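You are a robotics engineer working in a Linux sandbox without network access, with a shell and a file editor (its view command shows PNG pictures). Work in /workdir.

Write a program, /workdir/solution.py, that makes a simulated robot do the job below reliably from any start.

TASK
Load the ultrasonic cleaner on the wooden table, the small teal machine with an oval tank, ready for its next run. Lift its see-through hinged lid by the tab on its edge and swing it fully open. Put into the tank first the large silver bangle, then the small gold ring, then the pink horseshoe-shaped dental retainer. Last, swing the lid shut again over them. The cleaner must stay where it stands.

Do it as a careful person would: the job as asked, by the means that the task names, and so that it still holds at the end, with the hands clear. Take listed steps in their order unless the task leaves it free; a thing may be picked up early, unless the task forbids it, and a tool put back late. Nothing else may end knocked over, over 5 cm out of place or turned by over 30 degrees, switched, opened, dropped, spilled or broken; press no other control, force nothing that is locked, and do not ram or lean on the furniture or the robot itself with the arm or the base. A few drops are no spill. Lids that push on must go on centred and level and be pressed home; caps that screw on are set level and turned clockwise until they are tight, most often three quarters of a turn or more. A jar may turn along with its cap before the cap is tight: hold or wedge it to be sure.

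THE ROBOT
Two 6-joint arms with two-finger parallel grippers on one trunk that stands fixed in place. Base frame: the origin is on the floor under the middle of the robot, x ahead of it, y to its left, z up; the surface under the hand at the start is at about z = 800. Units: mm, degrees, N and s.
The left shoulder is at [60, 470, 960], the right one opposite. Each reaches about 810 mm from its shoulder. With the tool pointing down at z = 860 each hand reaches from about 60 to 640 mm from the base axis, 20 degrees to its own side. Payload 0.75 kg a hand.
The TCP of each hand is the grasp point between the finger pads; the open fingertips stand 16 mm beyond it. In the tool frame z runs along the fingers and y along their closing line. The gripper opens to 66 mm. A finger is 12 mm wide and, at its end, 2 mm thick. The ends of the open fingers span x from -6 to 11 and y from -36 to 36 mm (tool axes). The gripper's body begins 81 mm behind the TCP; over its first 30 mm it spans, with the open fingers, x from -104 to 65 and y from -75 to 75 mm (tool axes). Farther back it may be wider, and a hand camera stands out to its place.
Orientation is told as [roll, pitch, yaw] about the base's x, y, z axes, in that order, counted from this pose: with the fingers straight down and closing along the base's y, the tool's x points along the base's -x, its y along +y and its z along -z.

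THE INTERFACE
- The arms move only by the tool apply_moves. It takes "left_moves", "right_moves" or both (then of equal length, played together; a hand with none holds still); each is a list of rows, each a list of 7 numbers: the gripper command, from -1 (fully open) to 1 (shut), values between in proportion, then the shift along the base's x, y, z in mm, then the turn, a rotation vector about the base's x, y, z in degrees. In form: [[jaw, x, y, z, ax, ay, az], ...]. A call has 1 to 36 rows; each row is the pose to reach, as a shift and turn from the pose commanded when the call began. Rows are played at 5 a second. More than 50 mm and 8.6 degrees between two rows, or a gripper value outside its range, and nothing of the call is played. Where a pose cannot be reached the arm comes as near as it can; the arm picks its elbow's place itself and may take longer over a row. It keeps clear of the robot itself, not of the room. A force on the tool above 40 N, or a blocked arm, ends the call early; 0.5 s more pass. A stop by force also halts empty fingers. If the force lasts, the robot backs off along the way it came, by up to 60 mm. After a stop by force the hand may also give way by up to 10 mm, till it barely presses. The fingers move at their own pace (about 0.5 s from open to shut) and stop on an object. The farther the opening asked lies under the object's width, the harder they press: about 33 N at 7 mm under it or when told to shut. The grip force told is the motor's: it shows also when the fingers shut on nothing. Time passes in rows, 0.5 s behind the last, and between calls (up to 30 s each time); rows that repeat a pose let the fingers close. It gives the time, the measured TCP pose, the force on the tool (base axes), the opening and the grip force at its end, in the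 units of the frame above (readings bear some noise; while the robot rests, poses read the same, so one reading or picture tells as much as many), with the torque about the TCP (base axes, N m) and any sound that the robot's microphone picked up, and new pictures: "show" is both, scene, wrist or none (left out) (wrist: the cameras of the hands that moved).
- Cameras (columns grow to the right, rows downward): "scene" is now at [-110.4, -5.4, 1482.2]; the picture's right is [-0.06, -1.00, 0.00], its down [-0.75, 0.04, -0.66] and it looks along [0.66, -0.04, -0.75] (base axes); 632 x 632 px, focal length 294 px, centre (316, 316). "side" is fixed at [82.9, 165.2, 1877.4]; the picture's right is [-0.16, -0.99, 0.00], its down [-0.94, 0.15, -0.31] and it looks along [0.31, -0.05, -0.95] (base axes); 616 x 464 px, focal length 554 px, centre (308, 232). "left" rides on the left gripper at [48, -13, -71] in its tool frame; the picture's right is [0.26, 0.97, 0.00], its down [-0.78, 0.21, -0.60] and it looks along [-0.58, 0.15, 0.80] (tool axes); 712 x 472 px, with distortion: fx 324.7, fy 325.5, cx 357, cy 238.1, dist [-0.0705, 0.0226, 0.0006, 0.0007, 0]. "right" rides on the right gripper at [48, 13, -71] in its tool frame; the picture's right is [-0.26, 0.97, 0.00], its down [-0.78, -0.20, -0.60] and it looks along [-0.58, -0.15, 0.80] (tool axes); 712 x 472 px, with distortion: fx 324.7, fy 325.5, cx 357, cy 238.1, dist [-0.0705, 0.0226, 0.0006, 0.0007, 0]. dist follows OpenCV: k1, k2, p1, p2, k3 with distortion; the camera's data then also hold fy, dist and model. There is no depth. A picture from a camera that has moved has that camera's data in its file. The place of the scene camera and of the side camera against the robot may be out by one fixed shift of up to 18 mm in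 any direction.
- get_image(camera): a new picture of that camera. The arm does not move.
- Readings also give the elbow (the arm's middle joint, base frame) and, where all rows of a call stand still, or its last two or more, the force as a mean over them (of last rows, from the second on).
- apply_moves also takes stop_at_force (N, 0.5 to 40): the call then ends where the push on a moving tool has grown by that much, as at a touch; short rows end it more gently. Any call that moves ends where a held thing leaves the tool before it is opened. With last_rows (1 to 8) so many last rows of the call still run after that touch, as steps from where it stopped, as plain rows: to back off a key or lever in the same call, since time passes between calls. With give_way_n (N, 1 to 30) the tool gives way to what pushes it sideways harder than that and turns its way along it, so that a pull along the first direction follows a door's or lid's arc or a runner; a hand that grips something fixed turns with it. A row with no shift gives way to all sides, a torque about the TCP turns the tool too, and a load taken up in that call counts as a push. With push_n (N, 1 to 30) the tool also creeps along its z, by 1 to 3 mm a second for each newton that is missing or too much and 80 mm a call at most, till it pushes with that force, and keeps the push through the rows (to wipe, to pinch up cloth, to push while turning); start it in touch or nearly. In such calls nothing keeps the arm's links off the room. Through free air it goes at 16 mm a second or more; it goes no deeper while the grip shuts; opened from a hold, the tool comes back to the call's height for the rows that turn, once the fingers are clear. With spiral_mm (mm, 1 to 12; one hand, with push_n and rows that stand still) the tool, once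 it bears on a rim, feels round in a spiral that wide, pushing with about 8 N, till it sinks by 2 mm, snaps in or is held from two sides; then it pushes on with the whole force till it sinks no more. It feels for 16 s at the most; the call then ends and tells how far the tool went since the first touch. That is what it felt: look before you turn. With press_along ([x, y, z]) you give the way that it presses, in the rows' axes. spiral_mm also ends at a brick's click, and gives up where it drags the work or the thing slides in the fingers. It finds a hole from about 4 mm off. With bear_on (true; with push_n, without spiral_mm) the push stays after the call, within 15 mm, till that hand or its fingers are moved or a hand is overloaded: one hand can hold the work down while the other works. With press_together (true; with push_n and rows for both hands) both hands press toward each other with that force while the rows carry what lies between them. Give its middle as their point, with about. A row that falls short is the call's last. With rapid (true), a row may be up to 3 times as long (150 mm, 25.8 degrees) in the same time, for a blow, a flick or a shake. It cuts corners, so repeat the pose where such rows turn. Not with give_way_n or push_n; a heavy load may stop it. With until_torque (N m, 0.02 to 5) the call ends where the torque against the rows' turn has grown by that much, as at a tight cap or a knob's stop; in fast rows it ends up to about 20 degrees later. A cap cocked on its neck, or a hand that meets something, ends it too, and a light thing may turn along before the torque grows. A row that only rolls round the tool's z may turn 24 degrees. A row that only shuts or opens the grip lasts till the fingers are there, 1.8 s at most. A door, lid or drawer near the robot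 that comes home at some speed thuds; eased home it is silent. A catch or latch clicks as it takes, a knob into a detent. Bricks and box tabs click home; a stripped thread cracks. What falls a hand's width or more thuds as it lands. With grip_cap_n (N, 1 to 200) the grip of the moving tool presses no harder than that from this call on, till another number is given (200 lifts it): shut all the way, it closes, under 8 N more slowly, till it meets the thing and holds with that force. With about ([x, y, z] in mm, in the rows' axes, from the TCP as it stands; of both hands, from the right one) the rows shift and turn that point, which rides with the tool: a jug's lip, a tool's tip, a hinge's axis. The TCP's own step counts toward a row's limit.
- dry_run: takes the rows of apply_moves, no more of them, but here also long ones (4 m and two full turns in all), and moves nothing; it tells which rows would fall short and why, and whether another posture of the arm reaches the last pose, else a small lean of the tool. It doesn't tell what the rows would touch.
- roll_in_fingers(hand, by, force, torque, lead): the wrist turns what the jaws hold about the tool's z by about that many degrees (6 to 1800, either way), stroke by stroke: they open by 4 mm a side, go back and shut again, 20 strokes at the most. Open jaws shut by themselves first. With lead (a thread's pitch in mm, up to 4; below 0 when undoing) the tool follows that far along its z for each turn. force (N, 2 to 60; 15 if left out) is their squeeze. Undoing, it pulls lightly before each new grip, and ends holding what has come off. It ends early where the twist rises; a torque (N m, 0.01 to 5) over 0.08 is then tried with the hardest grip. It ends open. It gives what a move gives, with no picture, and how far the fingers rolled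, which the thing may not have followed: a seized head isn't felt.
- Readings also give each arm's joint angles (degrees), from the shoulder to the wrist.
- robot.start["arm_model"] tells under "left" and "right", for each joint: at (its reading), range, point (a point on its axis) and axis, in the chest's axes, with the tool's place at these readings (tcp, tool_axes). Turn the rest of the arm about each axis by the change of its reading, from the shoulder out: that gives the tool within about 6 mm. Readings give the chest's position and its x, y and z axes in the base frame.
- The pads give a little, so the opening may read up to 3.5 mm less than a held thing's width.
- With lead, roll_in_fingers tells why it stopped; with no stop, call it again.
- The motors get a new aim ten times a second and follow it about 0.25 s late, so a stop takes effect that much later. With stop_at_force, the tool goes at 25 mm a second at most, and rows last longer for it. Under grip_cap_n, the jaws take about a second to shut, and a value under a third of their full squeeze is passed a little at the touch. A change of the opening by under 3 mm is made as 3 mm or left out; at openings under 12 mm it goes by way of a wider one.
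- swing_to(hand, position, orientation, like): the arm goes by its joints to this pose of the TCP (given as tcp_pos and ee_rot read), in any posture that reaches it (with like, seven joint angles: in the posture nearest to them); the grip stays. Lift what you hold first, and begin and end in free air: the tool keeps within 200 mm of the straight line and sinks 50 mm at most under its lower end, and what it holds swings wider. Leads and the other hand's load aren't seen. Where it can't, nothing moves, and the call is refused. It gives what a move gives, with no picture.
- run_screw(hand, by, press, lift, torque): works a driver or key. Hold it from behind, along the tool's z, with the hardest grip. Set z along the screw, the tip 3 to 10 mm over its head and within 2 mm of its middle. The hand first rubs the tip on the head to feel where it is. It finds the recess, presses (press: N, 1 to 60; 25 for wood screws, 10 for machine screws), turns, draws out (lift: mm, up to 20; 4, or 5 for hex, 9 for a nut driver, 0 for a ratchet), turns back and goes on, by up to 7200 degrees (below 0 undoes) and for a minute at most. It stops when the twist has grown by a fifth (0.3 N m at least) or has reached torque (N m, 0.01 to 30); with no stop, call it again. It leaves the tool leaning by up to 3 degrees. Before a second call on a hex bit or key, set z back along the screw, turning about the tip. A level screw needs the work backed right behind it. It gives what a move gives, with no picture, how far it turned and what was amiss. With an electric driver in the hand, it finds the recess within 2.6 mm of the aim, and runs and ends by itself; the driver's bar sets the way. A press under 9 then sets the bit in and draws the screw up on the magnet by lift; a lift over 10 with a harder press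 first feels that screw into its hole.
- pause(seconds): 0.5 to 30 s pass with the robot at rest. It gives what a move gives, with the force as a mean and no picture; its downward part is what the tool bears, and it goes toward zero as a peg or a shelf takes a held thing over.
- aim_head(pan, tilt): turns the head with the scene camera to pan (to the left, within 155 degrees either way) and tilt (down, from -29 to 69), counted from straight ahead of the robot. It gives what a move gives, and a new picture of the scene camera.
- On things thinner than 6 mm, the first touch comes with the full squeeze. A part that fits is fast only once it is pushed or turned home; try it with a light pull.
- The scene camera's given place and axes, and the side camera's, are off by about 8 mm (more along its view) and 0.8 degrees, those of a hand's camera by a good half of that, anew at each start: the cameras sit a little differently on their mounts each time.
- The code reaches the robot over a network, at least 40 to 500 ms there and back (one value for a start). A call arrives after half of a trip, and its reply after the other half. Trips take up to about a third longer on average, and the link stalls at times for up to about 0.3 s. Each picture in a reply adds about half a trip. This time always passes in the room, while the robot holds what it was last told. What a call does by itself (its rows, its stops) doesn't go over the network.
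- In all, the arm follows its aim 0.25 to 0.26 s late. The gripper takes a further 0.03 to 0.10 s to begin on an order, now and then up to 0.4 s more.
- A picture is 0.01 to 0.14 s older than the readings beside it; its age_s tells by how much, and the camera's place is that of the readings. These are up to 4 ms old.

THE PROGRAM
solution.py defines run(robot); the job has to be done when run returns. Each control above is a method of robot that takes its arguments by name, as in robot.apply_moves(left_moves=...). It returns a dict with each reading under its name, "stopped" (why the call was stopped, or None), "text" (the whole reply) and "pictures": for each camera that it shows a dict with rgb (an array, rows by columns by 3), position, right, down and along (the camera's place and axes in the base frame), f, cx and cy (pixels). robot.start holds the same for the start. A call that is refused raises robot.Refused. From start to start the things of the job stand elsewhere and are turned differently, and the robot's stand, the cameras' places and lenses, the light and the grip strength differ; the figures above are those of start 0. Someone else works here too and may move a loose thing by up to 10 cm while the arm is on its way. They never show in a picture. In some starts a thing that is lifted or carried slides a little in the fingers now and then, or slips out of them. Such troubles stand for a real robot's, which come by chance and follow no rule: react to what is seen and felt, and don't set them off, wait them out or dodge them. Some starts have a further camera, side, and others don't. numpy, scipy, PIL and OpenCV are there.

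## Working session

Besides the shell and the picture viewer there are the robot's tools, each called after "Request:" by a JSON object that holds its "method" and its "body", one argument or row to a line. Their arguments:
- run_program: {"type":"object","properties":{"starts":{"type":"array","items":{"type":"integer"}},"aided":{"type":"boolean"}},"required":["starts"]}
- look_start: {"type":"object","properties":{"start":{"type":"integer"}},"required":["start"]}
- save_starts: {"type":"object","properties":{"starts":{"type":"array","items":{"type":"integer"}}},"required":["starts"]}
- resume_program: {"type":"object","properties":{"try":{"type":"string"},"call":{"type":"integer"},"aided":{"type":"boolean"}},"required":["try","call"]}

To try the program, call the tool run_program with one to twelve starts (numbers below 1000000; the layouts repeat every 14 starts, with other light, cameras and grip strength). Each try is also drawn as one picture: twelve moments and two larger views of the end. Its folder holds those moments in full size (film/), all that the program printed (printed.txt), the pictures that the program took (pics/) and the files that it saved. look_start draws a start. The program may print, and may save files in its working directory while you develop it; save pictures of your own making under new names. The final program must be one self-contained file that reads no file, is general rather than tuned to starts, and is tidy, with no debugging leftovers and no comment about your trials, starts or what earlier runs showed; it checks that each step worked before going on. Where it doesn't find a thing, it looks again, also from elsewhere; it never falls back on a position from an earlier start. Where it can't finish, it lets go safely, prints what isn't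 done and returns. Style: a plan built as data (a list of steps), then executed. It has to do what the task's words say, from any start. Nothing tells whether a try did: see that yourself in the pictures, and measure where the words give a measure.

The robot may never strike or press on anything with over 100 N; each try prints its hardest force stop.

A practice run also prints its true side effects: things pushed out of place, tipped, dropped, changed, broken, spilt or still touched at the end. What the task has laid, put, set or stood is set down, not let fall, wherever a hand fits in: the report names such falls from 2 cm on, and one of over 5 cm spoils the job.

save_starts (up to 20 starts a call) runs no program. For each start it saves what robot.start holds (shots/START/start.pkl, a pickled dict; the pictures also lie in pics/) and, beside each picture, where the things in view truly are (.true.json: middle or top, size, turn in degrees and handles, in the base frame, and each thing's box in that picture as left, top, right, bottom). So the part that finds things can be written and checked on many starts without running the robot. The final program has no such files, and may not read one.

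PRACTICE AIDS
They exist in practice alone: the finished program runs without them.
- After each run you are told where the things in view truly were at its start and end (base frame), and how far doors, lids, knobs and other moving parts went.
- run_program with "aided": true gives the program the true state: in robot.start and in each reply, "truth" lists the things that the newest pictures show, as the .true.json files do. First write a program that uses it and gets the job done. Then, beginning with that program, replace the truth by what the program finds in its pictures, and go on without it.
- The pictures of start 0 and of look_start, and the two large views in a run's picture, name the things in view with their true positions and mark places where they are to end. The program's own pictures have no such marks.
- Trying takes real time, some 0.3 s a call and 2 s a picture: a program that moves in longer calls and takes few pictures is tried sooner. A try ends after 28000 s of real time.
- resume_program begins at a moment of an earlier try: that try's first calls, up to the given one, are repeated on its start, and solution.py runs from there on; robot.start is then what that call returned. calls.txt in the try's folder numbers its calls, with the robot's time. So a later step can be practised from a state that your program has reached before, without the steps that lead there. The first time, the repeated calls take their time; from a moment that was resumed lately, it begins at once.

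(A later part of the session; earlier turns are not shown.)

```bash
cd /workdir; python3 -c "
import json,pickle,glob
for s in range(14):
    d=pickle.load(open(f'shots/{s}/start.pkl','rb'))
    print('==',s,list(d['pictures']),d['left_tcp_pos'],d['left_ee_rot'],d['right_tcp_pos'],d['right_ee_rot'],d['head pan, tilt'],d['pictures']['scene']['position'],d['chest position'],d['pictures']['scene']['f'],d['pictures']['scene']['rgb'].shape,d['pictures']['left']['f'],d['pictures']['left']['rgb'].shape)
    t=json.load(open(f'shots/{s}/pics/000_scene.true.json'))
    for th in t['things']:
        print('   ',{k:v for k,v in th.items() if k not in('moves','box')})
"; python3 -c "import cv2,scipy,numpy,PIL;print(cv2.__version__,scipy.__version__,numpy.__version__,PIL.__version__)"; python3 -c "import matplotlib" ; python3 -c "import torch"; python3 -c "import sklearn"; python3 -c "import mujoco"; which gcc g++
```

```text
== 0 ['scene', 'right', 'left', 'side'] [300.1, 470.0, 1158.5] [0.1, 0.3, 0.1] [298.5, -191.3, 1152.4] [-0.4, 0.2, -0.1] [-3.2, 48.9] [-110.4   -5.4 1482.2] [0.1, -0.4, 960.0] 293.6 (632, 632, 3) 324.7 (472, 712, 3)
    {'name': 'ultrasonic cleaner lid', 'centre': [425.0, -16.0, 915.0], 'handles': [[381.0, -65.0, 915.0]], 'axis': [-0.75, 0.67, 0.0], 'pivot': [469.0, 34.0, 915.0], 'now': -0.0, 'shut_open': [0.0, 100.0]}
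    {'name': 'silver bangle', 'centre': [385.0, -262.0, 803.0], 'size': [66.0, 66.0, 10.0], 'yaw': 166.0, 'tilt': 0, 'foot_top_z': [799.0, 808.0]}
    {'name': 'ultrasonic cleaner', 'centre': [417.0, -25.0, 856.0], 'size': [190.0, 170.0, 110.0], 'yaw': -42.0, 'tilt': 1, 'foot_top_z': [800.0, 912.0]}
    {'name': 'gold ring', 'centre': [564.0, -267.0, 802.0], 'size': [26.0, 26.0, 6.0], 'yaw': 71.0, 'tilt': 0, 'foot_top_z': [799.0, 805.0]}
    {'name': 'dental retainer', 'centre': [491.0, 175.0, 805.0], 'size': [61.0, 39.0, 14.0], 'yaw': 33.0, 'tilt': 0, 'foot_top_z': [798.0, 812.0]}
    {'name': 'ultrasonic start button', 'centre': [407.0, -103.0, 859.0], 'handles': [[407.0, -103.0, 862.0]], 'axis': [0.01, 0.01, -1.0], 'now': -0.0, 'shut_open': [0.0, 4.0]}
== 1 ['scene', 'right', 'left', 'side'] [271.5, 102.9, 1150.4] [0.7, 0.4, -0.1] [263.9, -120.5, 1151.2] [-0.6, 0.4, -0.1] [-9.3, 43.6] [-105.3  -16.6 1491.4] [-0.1, 0.1, 960.1] 301.5 (632, 632, 3) 324.7 (472, 712, 3)
    {'name': 'ultrasonic cleaner lid', 'centre': [511.0, -34.0, 914.0], 'handles': [[445.0, -34.0, 915.0]], 'axis': [0.0, 1.0, 0.0], 'pivot': [577.0, -34.0, 913.0], 'now': -0.0, 'shut_open': [0.0, 100.0]}
    {'name': 'silver bangle', 'centre': [311.0, -177.0, 803.0], 'size': [66.0, 66.0, 10.0], 'yaw': 178.0, 'tilt': 0, 'foot_top_z': [799.0, 808.0]}
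    {'name': 'ultrasonic cleaner', 'centre': [498.0, -34.0, 855.0], 'size': [190.0, 170.0, 110.0], 'yaw': -90.0, 'tilt': 0, 'foot_top_z': [800.0, 910.0]}
    {'name': 'gold ring', 'centre': [373.0, -177.0, 802.0], 'size': [26.0, 26.0, 6.0], 'yaw': 90.0, 'tilt': 0, 'foot_top_z': [799.0, 805.0]}
    {'name': 'dental retainer', 'centre': [347.0, 196.0, 805.0], 'size': [61.0, 39.0, 14.0], 'yaw': -60.0, 'tilt': 0, 'foot_top_z': [798.0, 812.0]}
    {'name': 'ultrasonic start button', 'centre': [433.0, -79.0, 859.0], 'handles': [[433.0, -79.0, 862.0]], 'axis': [0.0, 0.0, -1.0], 'now': -0.0, 'shut_open': [0.0, 4.0]}
== 2 ['scene', 'right', 'left', 'side'] [272.5, 101.6, 1151.1] [0.6, 0.3, 0.0] [272.8, -99.6, 1150.8] [-0.7, 0.3, 0.0] [-2.5, 52.7] [-115.4   -4.  1475.9] [0.0, 0.2, 960.0] 257.0 (632, 632, 3) 324.7 (472, 712, 3)
    {'name': 'ultrasonic cleaner lid', 'centre': [467.0, 48.0, 914.0], 'handles': [[401.0, 42.0, 915.0]], 'axis': [-0.09, 1.0, 0.0], 'pivot': [533.0, 54.0, 913.0], 'now': -0.0, 'shut_open': [0.0, 100.0]}
    {'name': 'silver bangle', 'centre': [328.0, -210.0, 803.0], 'size': [66.0, 66.0, 10.0], 'yaw': -174.0, 'tilt': 0, 'foot_top_z': [799.0, 808.0]}
    {'name': 'ultrasonic cleaner', 'centre': [454.0, 47.0, 855.0], 'size': [190.0, 170.0, 110.0], 'yaw': -85.0, 'tilt': 0, 'foot_top_z': [800.0, 910.0]}
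    {'name': 'gold ring', 'centre': [492.0, -87.0, 802.0], 'size': [26.0, 26.0, 6.0], 'yaw': -147.0, 'tilt': 0, 'foot_top_z': [799.0, 805.0]}
    {'name': 'dental retainer', 'centre': [487.0, 220.0, 805.0], 'size': [61.0, 39.0, 14.0], 'yaw': -54.0, 'tilt': 0, 'foot_top_z': [798.0, 812.0]}
    {'name': 'ultrasonic start button', 'centre': [394.0, -4.0, 859.0], 'handles': [[394.0, -4.0, 862.0]], 'axis': [0.0, 0.0, -1.0], 'now': -0.0, 'shut_open': [0.0, 4.0]}
== 3 ['scene', 'right', 'left', 'side'] [266.1, 116.5, 1151.4] [0.6, 0.3, -0.1] [303.9, -182.7, 1151.8] [-0.5, 0.4, 0.0] [-3.1, 54.1] [-117.4   -4.9 1473.7] [0.1, 0.2, 960.0] 266.2 (632, 632, 3) 324.7 (472, 712, 3)
    {'name': 'ultrasonic cleaner lid', 'centre': [508.0, 1.0, 914.0], 'handles': [[472.0, 56.0, 915.0]], 'axis': [0.84, 0.54, 0.0], 'pivot': [544.0, -55.0, 913.0], 'now': -0.0, 'shut_open': [0.0, 100.0]}
    {'name': 'silver bangle', 'centre': [302.0, -181.0, 803.0], 'size': [66.0, 66.0, 10.0], 'yaw': -11.0, 'tilt': 0, 'foot_top_z': [799.0, 808.0]}
    {'name': 'ultrasonic cleaner', 'centre': [501.0, 12.0, 855.0], 'size': [190.0, 170.0, 110.0], 'yaw': -147.0, 'tilt': 0, 'foot_top_z': [800.0, 910.0]}
    {'name': 'gold ring', 'centre': [431.0, -200.0, 802.0], 'size': [26.0, 26.0, 6.0], 'yaw': -127.0, 'tilt': 0, 'foot_top_z': [799.0, 805.0]}
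    {'name': 'dental retainer', 'centre': [314.0, 211.0, 805.0], 'size': [61.0, 39.0, 14.0], 'yaw': 135.0, 'tilt': 0, 'foot_top_z': [798.0, 812.0]}
    {'name': 'ultrasonic start button', 'centre': [428.0, 42.0, 859.0], 'handles': [[428.0, 42.0, 862.0]], 'axis': [0.0, 0.0, -1.0], 'now': -0.0, 'shut_open': [0.0, 4.0]}
    {'name': 'ultrasonic cleaner cord', 'centre': [590.0, -106.0, 814.0], 'corners': [[661.0, -53.0, 830.0], [512.0, -80.0, 820.0], [518.0, -112.0, 805.0], [658.0, -91.0, 829.0]], 'top_z': 830.0}
== 4 ['scene', 'right', 'left', 'side'] [284.0, 212.3, 1152.4] [0.4, 0.3, 0.0] [300.6, -470.3, 1158.3] [-0.1, 0.4, -0.1] [-3.9, 62.2] [-129.9   -5.2 1461.8] [-0.1, -0.0, 959.8] 268.4 (632, 632, 3) 324.7 (472, 712, 3)
    {'name': 'ultrasonic cleaner lid', 'centre': [358.0, 85.0, 914.0], 'handles': [[417.0, 55.0, 915.0]], 'axis': [-0.45, -0.89, 0.0], 'pivot': [299.0, 115.0, 913.0], 'now': -0.0, 'shut_open': [0.0, 100.0]}
    {'name': 'silver bangle', 'centre': [333.0, -158.0, 803.0], 'size': [66.0, 66.0, 10.0], 'yaw': -134.0, 'tilt': 0, 'foot_top_z': [799.0, 808.0]}
    {'name': 'ultrasonic cleaner', 'centre': [369.0, 79.0, 855.0], 'size': [190.0, 170.0, 110.0], 'yaw': 63.0, 'tilt': 0, 'foot_top_z': [800.0, 910.0]}
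    {'name': 'gold ring', 'centre': [548.0, -36.0, 802.0], 'size': [26.0, 26.0, 6.0], 'yaw': -82.0, 'tilt': 0, 'foot_top_z': [799.0, 805.0]}
    {'name': 'dental retainer', 'centre': [405.0, 299.0, 805.0], 'size': [61.0, 39.0, 14.0], 'yaw': -29.0, 'tilt': 0, 'foot_top_z': [798.0, 812.0]}
    {'name': 'ultrasonic cleaner plug', 'centre': [298.0, 222.0, 821.0], 'size': [36.0, 40.0, 43.0], 'yaw': 0.0, 'tilt': 1, 'foot_top_z': [800.0, 843.0]}
    {'name': 'ultrasonic cleaner cord', 'centre': [275.0, 145.0, 822.0], 'corners': [[298.0, 192.0, 833.0], [241.0, 115.0, 834.0], [246.0, 108.0, 817.0], [314.0, 153.0, 820.0]], 'top_z': 840.0}
    {'name': 'ultrasonic start button', 'centre': [448.0, 90.0, 859.0], 'handles': [[448.0, 90.0, 862.0]], 'axis': [0.0, 0.0, -1.0], 'now': -0.0, 'shut_open': [0.0, 4.0]}
== 5 ['scene', 'right', 'left', 'side'] [279.5, 78.9, 1151.3] [0.6, 0.3, -0.1] [267.2, -113.0, 1151.2] [-0.6, 0.4, 0.1] [8.1, 45.1] [-106.7   14.2 1488.6] [-0.1, 0.1, 960.0] 281.2 (632, 632, 3) 324.7 (472, 712, 3)
    {'name': 'ultrasonic cleaner lid', 'centre': [430.0, -8.0, 915.0], 'handles': [[434.0, -74.0, 915.0]], 'axis': [-1.0, -0.06, -0.01], 'pivot': [426.0, 58.0, 914.0], 'now': -0.0, 'shut_open': [0.0, 100.0]}
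    {'name': 'silver bangle', 'centre': [426.0, -211.0, 803.0], 'size': [66.0, 66.0, 10.0], 'yaw': -58.0, 'tilt': 0, 'foot_top_z': [799.0, 808.0]}
    {'name': 'ultrasonic cleaner', 'centre': [431.0, -21.0, 856.0], 'size': [190.0, 170.0, 110.0], 'yaw': 4.0, 'tilt': 0, 'foot_top_z': [800.0, 912.0]}
    {'name': 'gold ring', 'centre': [509.0, -165.0, 802.0], 'size': [26.0, 26.0, 6.0], 'yaw': -107.0, 'tilt': 0, 'foot_top_z': [799.0, 805.0]}
    {'name': 'dental retainer', 'centre': [524.0, 224.0, 805.0], 'size': [61.0, 39.0, 14.0], 'yaw': -74.0, 'tilt': 0, 'foot_top_z': [798.0, 812.0]}
    {'name': 'ultrasonic start button', 'centre': [480.0, -83.0, 860.0], 'handles': [[480.0, -83.0, 863.0]], 'axis': [0.01, 0.01, -1.0], 'now': -0.0, 'shut_open': [0.0, 4.0]}
    {'name': 'ultrasonic cleaner cord', 'centre': [557.0, 4.0, 804.0], 'corners': [[471.0, 66.0, 816.0], [466.0, 64.0, 820.0], [656.0, -49.0, 804.0], [659.0, -45.0, 808.0]], 'top_z': 820.0}
== 6 ['scene', 'right', 'left', 'side'] [302.3, 184.9, 1151.5] [0.5, 0.3, 0.0] [267.6, -112.1, 1151.1] [-0.6, 0.3, 0.1] [-8.0, 43.8] [-105.2  -14.4 1491.1] [-0.1, -0.0, 959.9] 289.9 (632, 632, 3) 324.7 (472, 712, 3)
    {'name': 'ultrasonic cleaner lid', 'centre': [496.0, 64.0, 915.0], 'handles': [[495.0, -2.0, 916.0]], 'axis': [-1.0, 0.02, -0.01], 'pivot': [498.0, 130.0, 914.0], 'now': -0.0, 'shut_open': [0.0, 100.0]}
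    {'name': 'silver bangle', 'centre': [531.0, -194.0, 803.0], 'size': [66.0, 66.0, 10.0], 'yaw': -53.0, 'tilt': 0, 'foot_top_z': [799.0, 808.0]}
    {'name': 'ultrasonic cleaner', 'centre': [497.0, 51.0, 856.0], 'size': [190.0, 170.0, 110.0], 'yaw': -1.0, 'tilt': 1, 'foot_top_z': [800.0, 912.0]}
    {'name': 'gold ring', 'centre': [442.0, -73.0, 802.0], 'size': [26.0, 26.0, 6.0], 'yaw': -171.0, 'tilt': 0, 'foot_top_z': [799.0, 805.0]}
    {'name': 'dental retainer', 'centre': [573.0, 205.0, 805.0], 'size': [61.0, 39.0, 14.0], 'yaw': -53.0, 'tilt': 0, 'foot_top_z': [798.0, 812.0]}
    {'name': 'ultrasonic start button', 'centre': [540.0, -15.0, 861.0], 'handles': [[540.0, -15.0, 864.0]], 'axis': [0.01, 0.0, -1.0], 'now': -0.0, 'shut_open': [0.0, 4.0]}
    {'name': 'ultrasonic cleaner cord', 'centre': [565.0, 90.0, 809.0], 'corners': [[534.0, 138.0, 805.0], [543.0, 65.0, 803.0], [596.0, 54.0, 805.0], [612.0, 120.0, 829.0]], 'top_z': 829.0}
== 7 ['scene', 'right', 'left', 'side'] [311.2, 169.8, 1151.5] [0.5, 0.5, -0.1] [276.3, -88.8, 1151.1] [-0.6, 0.3, 0.1] [-5.0, 45.6] [-106.6   -8.8 1487.9] [-0.1, -0.1, 960.0] 290.6 (632, 632, 3) 324.7 (472, 712, 3)
    {'name': 'ultrasonic cleaner lid', 'centre': [463.0, 47.0, 914.0], 'handles': [[421.0, 98.0, 915.0]], 'axis': [0.78, 0.63, 0.0], 'pivot': [504.0, -5.0, 913.0], 'now': -0.0, 'shut_open': [0.0, 100.0]}
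    {'name': 'silver bangle', 'centre': [462.0, -159.0, 803.0], 'size': [66.0, 66.0, 10.0], 'yaw': 78.0, 'tilt': 0, 'foot_top_z': [799.0, 808.0]}
    {'name': 'ultrasonic cleaner', 'centre': [455.0, 57.0, 855.0], 'size': [190.0, 170.0, 110.0], 'yaw': -141.0, 'tilt': 0, 'foot_top_z': [800.0, 910.0]}
    {'name': 'gold ring', 'centre': [616.0, -234.0, 802.0], 'size': [26.0, 26.0, 6.0], 'yaw': -66.0, 'tilt': 0, 'foot_top_z': [799.0, 805.0]}
    {'name': 'dental retainer', 'centre': [522.0, 263.0, 805.0], 'size': [61.0, 39.0, 14.0], 'yaw': -81.0, 'tilt': 0, 'foot_top_z': [798.0, 812.0]}
    {'name': 'ultrasonic start button', 'centre': [379.0, 79.0, 859.0], 'handles': [[379.0, 79.0, 862.0]], 'axis': [0.0, 0.0, -1.0], 'now': -0.0, 'shut_open': [0.0, 4.0]}
== 8 ['scene', 'right', 'left', 'side'] [277.8, 84.0, 1151.6] [0.5, 0.4, 0.0] [262.7, -123.9, 1151.5] [-0.5, 0.3, 0.1] [7.7, 49.9] [-112.4   12.8 1480.5] [-0.2, -0.0, 960.0] 257.4 (632, 632, 3) 324.7 (472, 712, 3)
    {'name': 'ultrasonic cleaner lid', 'centre': [473.0, 20.0, 914.0], 'handles': [[539.0, 17.0, 915.0]], 'axis': [-0.04, -1.0, 0.0], 'pivot': [407.0, 23.0, 913.0], 'now': -0.0, 'shut_open': [0.0, 100.0]}
    {'name': 'silver bangle', 'centre': [493.0, -149.0, 803.0], 'size': [66.0, 66.0, 10.0], 'yaw': -139.0, 'tilt': 0, 'foot_top_z': [799.0, 808.0]}
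    {'name': 'ultrasonic cleaner', 'centre': [486.0, 19.0, 855.0], 'size': [190.0, 170.0, 110.0], 'yaw': 88.0, 'tilt': 0, 'foot_top_z': [800.0, 910.0]}
    {'name': 'gold ring', 'centre': [584.0, -231.0, 802.0], 'size': [26.0, 26.0, 6.0], 'yaw': 45.0, 'tilt': 0, 'foot_top_z': [799.0, 805.0]}
    {'name': 'dental retainer', 'centre': [367.0, 203.0, 805.0], 'size': [61.0, 39.0, 14.0], 'yaw': -9.0, 'tilt': 0, 'foot_top_z': [798.0, 812.0]}
    {'name': 'ultrasonic cleaner cord', 'centre': [367.0, 50.0, 824.0], 'corners': [[389.0, 102.0, 833.0], [336.0, 15.0, 836.0], [346.0, 9.0, 821.0], [405.0, 63.0, 820.0]], 'top_z': 843.0}
    {'name': 'ultrasonic cleaner plug', 'centre': [389.0, 132.0, 821.0], 'size': [36.0, 40.0, 43.0], 'yaw': 0.0, 'tilt': 1, 'foot_top_z': [800.0, 843.0]}
    {'name': 'ultrasonic start button', 'centre': [553.0, 62.0, 859.0], 'handles': [[553.0, 62.0, 862.0]], 'axis': [0.0, 0.0, -1.0], 'now': -0.0, 'shut_open': [0.0, 4.0]}
== 9 ['scene', 'right', 'left', 'side'] [306.1, 178.9, 1151.7] [0.4, 0.4, -0.1] [277.5, -85.2, 1151.8] [-0.6, 0.3, 0.0] [10.5, 40.9] [-102.9   19.3 1496.4] [0.1, 0.0, 960.0] 278.7 (632, 632, 3) 324.7 (472, 712, 3)
    {'name': 'ultrasonic cleaner lid', 'centre': [391.0, 108.0, 915.0], 'handles': [[393.0, 42.0, 915.0]], 'axis': [-1.0, -0.02, -0.01], 'pivot': [390.0, 174.0, 915.0], 'now': -0.0, 'shut_open': [0.0, 100.0]}
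    {'name': 'silver bangle', 'centre': [370.0, -189.0, 803.0], 'size': [66.0, 66.0, 10.0], 'yaw': -120.0, 'tilt': 0, 'foot_top_z': [799.0, 808.0]}
    {'name': 'ultrasonic cleaner', 'centre': [392.0, 96.0, 856.0], 'size': [190.0, 170.0, 110.0], 'yaw': 1.0, 'tilt': 1, 'foot_top_z': [799.0, 912.0]}
    {'name': 'gold ring', 'centre': [576.0, -116.0, 802.0], 'size': [26.0, 26.0, 6.0], 'yaw': 82.0, 'tilt': 0, 'foot_top_z': [799.0, 805.0]}
    {'name': 'dental retainer', 'centre': [398.0, 239.0, 805.0], 'size': [61.0, 39.0, 14.0], 'yaw': -56.0, 'tilt': 0, 'foot_top_z': [798.0, 812.0]}
    {'name': 'ultrasonic start button', 'centre': [438.0, 32.0, 859.0], 'handles': [[438.0, 32.0, 863.0]], 'axis': [0.01, 0.01, -1.0], 'now': -0.0, 'shut_open': [0.0, 4.0]}
    {'name': 'ultrasonic cleaner plug', 'centre': [471.0, 240.0, 821.0], 'size': [36.0, 40.0, 43.0], 'yaw': 0.0, 'tilt': 1, 'foot_top_z': [800.0, 843.0]}
    {'name': 'ultrasonic cleaner cord', 'centre': [473.0, 157.0, 812.0], 'corners': [[471.0, 210.0, 833.0], [430.0, 180.0, 822.0], [486.0, 115.0, 803.0], [510.0, 142.0, 810.0]], 'top_z': 834.0}
== 10 ['scene', 'right', 'left', 'side'] [266.8, 114.6, 1151.1] [0.6, 0.3, 0.0] [309.4, -173.0, 1152.1] [-0.4, 0.3, 0.1] [3.1, 50.4] [-112.3    5.1 1479.7] [-0.0, -0.2, 960.1] 294.4 (632, 632, 3) 324.7 (472, 712, 3)
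    {'name': 'ultrasonic cleaner lid', 'centre': [475.0, 36.0, 917.0], 'handles': [[479.0, -30.0, 915.0]], 'axis': [-1.0, -0.06, 0.0], 'pivot': [470.0, 102.0, 919.0], 'now': -0.0, 'shut_open': [0.0, 100.0]}
    {'name': 'silver bangle', 'centre': [418.0, -160.0, 803.0], 'size': [66.0, 66.0, 10.0], 'yaw': -102.0, 'tilt': 0, 'foot_top_z': [799.0, 808.0]}
    {'name': 'ultrasonic cleaner', 'centre': [475.0, 26.0, 857.0], 'size': [190.0, 170.0, 110.0], 'yaw': 4.0, 'tilt': 3, 'foot_top_z': [798.0, 916.0]}
    {'name': 'gold ring', 'centre': [540.0, -236.0, 802.0], 'size': [26.0, 26.0, 6.0], 'yaw': -33.0, 'tilt': 0, 'foot_top_z': [799.0, 805.0]}
    {'name': 'dental retainer', 'centre': [378.0, 203.0, 805.0], 'size': [61.0, 39.0, 14.0], 'yaw': -22.0, 'tilt': 0, 'foot_top_z': [798.0, 812.0]}
    {'name': 'ultrasonic start button', 'centre': [524.0, -37.0, 858.0], 'handles': [[524.0, -37.0, 862.0]], 'axis': [0.0, 0.05, -1.0], 'now': -0.0, 'shut_open': [0.0, 4.0]}
== 11 ['scene', 'right', 'left', 'side'] [259.6, 129.8, 1151.5] [0.5, 0.3, -0.1] [277.8, -85.3, 1150.4] [-0.7, 0.4, 0.0] [8.0, 44.9] [-106.3   14.2 1489.2] [0.1, -0.1, 960.3] 301.4 (632, 632, 3) 324.7 (472, 712, 3)
    {'name': 'ultrasonic cleaner lid', 'centre': [456.0, 55.0, 914.0], 'handles': [[517.0, 29.0, 915.0]], 'axis': [-0.39, -0.92, 0.0], 'pivot': [395.0, 81.0, 913.0], 'now': -0.0, 'shut_open': [0.0, 100.0]}
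    {'name': 'silver bangle', 'centre': [381.0, -204.0, 803.0], 'size': [66.0, 66.0, 10.0], 'yaw': -177.0, 'tilt': 0, 'foot_top_z': [799.0, 808.0]}
    {'name': 'ultrasonic cleaner', 'centre': [468.0, 50.0, 855.0], 'size': [190.0, 170.0, 110.0], 'yaw': 67.0, 'tilt': 0, 'foot_top_z': [800.0, 910.0]}
    {'name': 'gold ring', 'centre': [456.0, -184.0, 802.0], 'size': [26.0, 26.0, 6.0], 'yaw': 84.0, 'tilt': 0, 'foot_top_z': [799.0, 805.0]}
    {'name': 'dental retainer', 'centre': [500.0, 223.0, 805.0], 'size': [61.0, 39.0, 14.0], 'yaw': 72.0, 'tilt': 0, 'foot_top_z': [798.0, 812.0]}
    {'name': 'ultrasonic cleaner cord', 'centre': [368.0, 111.0, 822.0], 'corners': [[392.0, 159.0, 833.0], [334.0, 81.0, 835.0], [340.0, 73.0, 818.0], [407.0, 120.0, 820.0]], 'top_z': 840.0}
    {'name': 'ultrasonic cleaner plug', 'centre': [392.0, 189.0, 821.0], 'size': [36.0, 40.0, 43.0], 'yaw': 0.0, 'tilt': 1, 'foot_top_z': [800.0, 843.0]}
    {'name': 'ultrasonic start button', 'centre': [545.0, 66.0, 859.0], 'handles': [[545.0, 66.0, 862.0]], 'axis': [0.0, 0.0, -1.0], 'now': -0.0, 'shut_open': [0.0, 4.0]}
== 12 ['scene', 'right', 'left', 'side'] [275.8, 90.4, 1151.3] [0.5, 0.4, 0.0] [258.1, -131.4, 1151.2] [-0.4, 0.2, 0.0] [-3.4, 44.8] [-105.6   -6.1 1489.3] [0.0, -0.1, 960.0] 308.3 (632, 632, 3) 324.7 (472, 712, 3)
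    {'name': 'ultrasonic cleaner lid', 'centre': [379.0, 17.0, 914.0], 'handles': [[313.0, 9.0, 915.0]], 'axis': [-0.11, 0.99, 0.0], 'pivot': [445.0, 24.0, 913.0], 'now': -0.0, 'shut_open': [0.0, 100.0]}
    {'name': 'silver bangle', 'centre': [379.0, -221.0, 803.0], 'size': [66.0, 66.0, 10.0], 'yaw': 179.0, 'tilt': 0, 'foot_top_z': [799.0, 808.0]}
    {'name': 'ultrasonic cleaner', 'centre': [366.0, 15.0, 855.0], 'size': [190.0, 170.0, 110.0], 'yaw': -84.0, 'tilt': 0, 'foot_top_z': [800.0, 910.0]}
    {'name': 'gold ring', 'centre': [523.0, -162.0, 802.0], 'size': [26.0, 26.0, 6.0], 'yaw': -33.0, 'tilt': 0, 'foot_top_z': [799.0, 805.0]}
    {'name': 'dental retainer', 'centre': [410.0, 182.0, 805.0], 'size': [61.0, 39.0, 14.0], 'yaw': -34.0, 'tilt': 0, 'foot_top_z': [798.0, 812.0]}
    {'name': 'ultrasonic start button', 'centre': [307.0, -37.0, 859.0], 'handles': [[307.0, -37.0, 862.0]], 'axis': [0.0, 0.0, -1.0], 'now': -0.0, 'shut_open': [0.0, 4.0]}
== 13 ['scene', 'right', 'left', 'side'] [281.1, 75.1, 1150.6] [0.6, 0.3, 0.0] [265.9, -116.0, 1151.4] [-0.6, 0.3, 0.1] [2.0, 41.3] [-101.6    3.7 1495.6] [0.2, -0.0, 960.1] 270.3 (632, 632, 3) 324.7 (472, 712, 3)
    {'name': 'ultrasonic cleaner lid', 'centre': [396.0, 44.0, 915.0], 'handles': [[400.0, -21.0, 915.0]], 'axis': [-1.0, -0.05, -0.01], 'pivot': [393.0, 110.0, 915.0], 'now': -0.0, 'shut_open': [0.0, 100.0]}
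    {'name': 'silver bangle', 'centre': [365.0, -262.0, 803.0], 'size': [66.0, 66.0, 10.0], 'yaw': -19.0, 'tilt': 0, 'foot_top_z': [799.0, 808.0]}
    {'name': 'ultrasonic cleaner', 'centre': [397.0, 32.0, 856.0], 'size': [190.0, 170.0, 110.0], 'yaw': 3.0, 'tilt': 1, 'foot_top_z': [800.0, 912.0]}
    {'name': 'gold ring', 'centre': [477.0, -269.0, 802.0], 'size': [26.0, 26.0, 6.0], 'yaw': 52.0, 'tilt': 0, 'foot_top_z': [799.0, 805.0]}
    {'name': 'dental retainer', 'centre': [620.0, 234.0, 805.0], 'size': [61.0, 39.0, 14.0], 'yaw': 30.0, 'tilt': 0, 'foot_top_z': [798.0, 812.0]}
    {'name': 'ultrasonic start button', 'centre': [446.0, -30.0, 859.0], 'handles': [[446.0, -30.0, 863.0]], 'axis': [0.0, 0.01, -1.0], 'now': -0.0, 'shut_open': [0.0, 4.0]}
    {'name': 'ultrasonic cleaner plug', 'centre': [473.0, 178.0, 821.0], 'size': [36.0, 40.0, 43.0], 'yaw': 1.0, 'tilt': 0, 'foot_top_z': [800.0, 843.0]}
    {'name': 'ultrasonic cleaner cord', 'centre': [475.0, 95.0, 812.0], 'corners': [[473.0, 148.0, 833.0], [433.0, 117.0, 822.0], [488.0, 53.0, 803.0], [512.0, 79.0, 809.0]], 'top_z': 834.0}
4.12.0 1.16.1 2.3.5 12.3.0Traceback (most recent call last):
  File "<string>", line 1, in <module>
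    import matplotlib
ModuleNotFoundError: No module named 'matplotlib'
Traceback (most recent call last):
  File "<string>", line 1, in <module>
    import torch
ModuleNotFoundError: No module named 'torch'
Traceback (most recent call last):
  File "<string>", line 1, in <module>
    import sklearn
ModuleNotFoundError: No module named 'sklearn'
which: no gcc in (/usr/local/sbin:/usr/local/bin:/usr/sbin:/usr/bin:/sbin:/bin)
which: no g++ in (/usr/local/sbin:/usr/local/bin:/usr/sbin:/usr/bin:/sbin:/bin)
```

```bash
cd /workdir; mkdir -p v; python3 -c "
import pickle,numpy as np
from PIL import Image
ims=[]
for s in range(14):
    d=pickle.load(open(f'shots/{s}/start.pkl','rb'))
    ims.append(Image.fromarray(d['pictures']['scene']['rgb']).resize((480,480)))
W=Image.new('RGB',(480*4,480*4))
for i,im in enumerate(ims): W.paste(im,((i%4)*480,(i//4)*480))
W.save('v/scenes.png')
"
```

```text
(no output)
```

View /workdir/v/scenes.png

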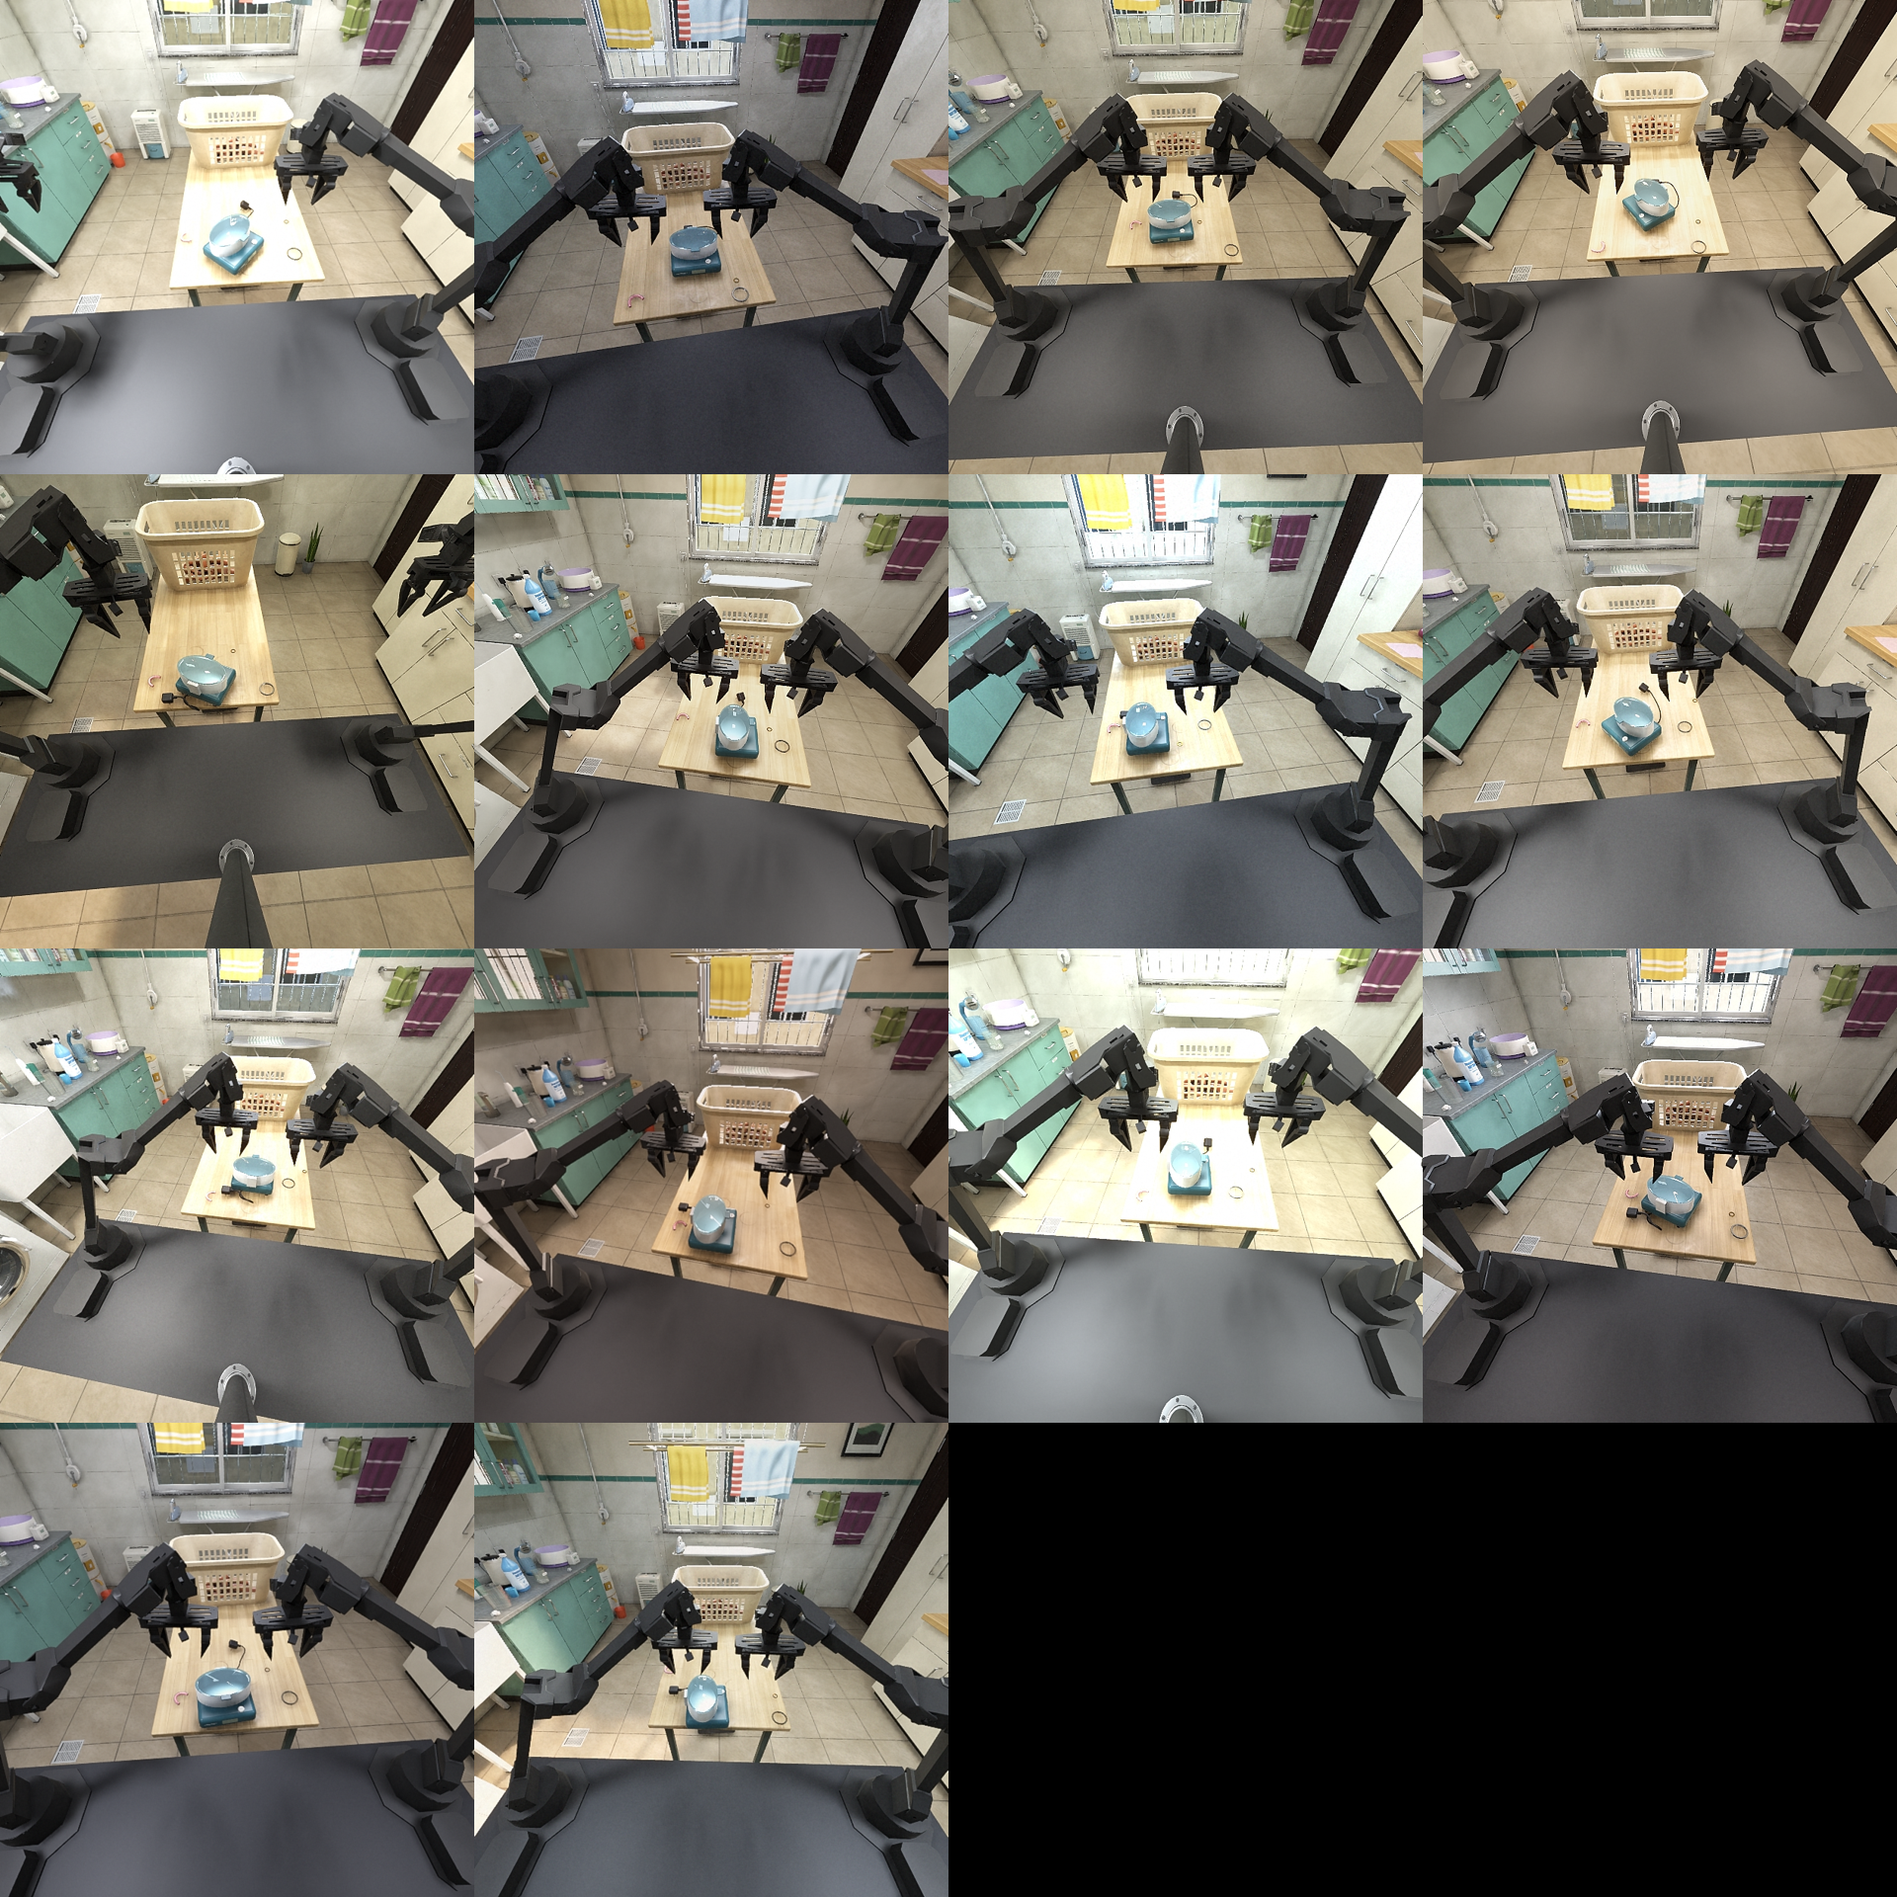

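```bash
cd /workdir; python3 -c "
import pickle,numpy as np
from PIL import Image
for name,rng in (('a',range(0,7)),('b',range(7,14))):
    W=Image.new('RGB',(712*2+616,472*4))
    W=Image.new('RGB',(534*4,354*4))
    k=0
    for s in rng:
        d=pickle.load(open(f'shots/{s}/start.pkl','rb'))
        for c in ('right','left'):
            W.paste(Image.fromarray(d['pictures'][c]['rgb']).resize((534,354)),((k%4)*534,(k//4)*354)); k+=1
    W.save(f'v/hands_{name}.png')
"
```

```text
(no output)
```

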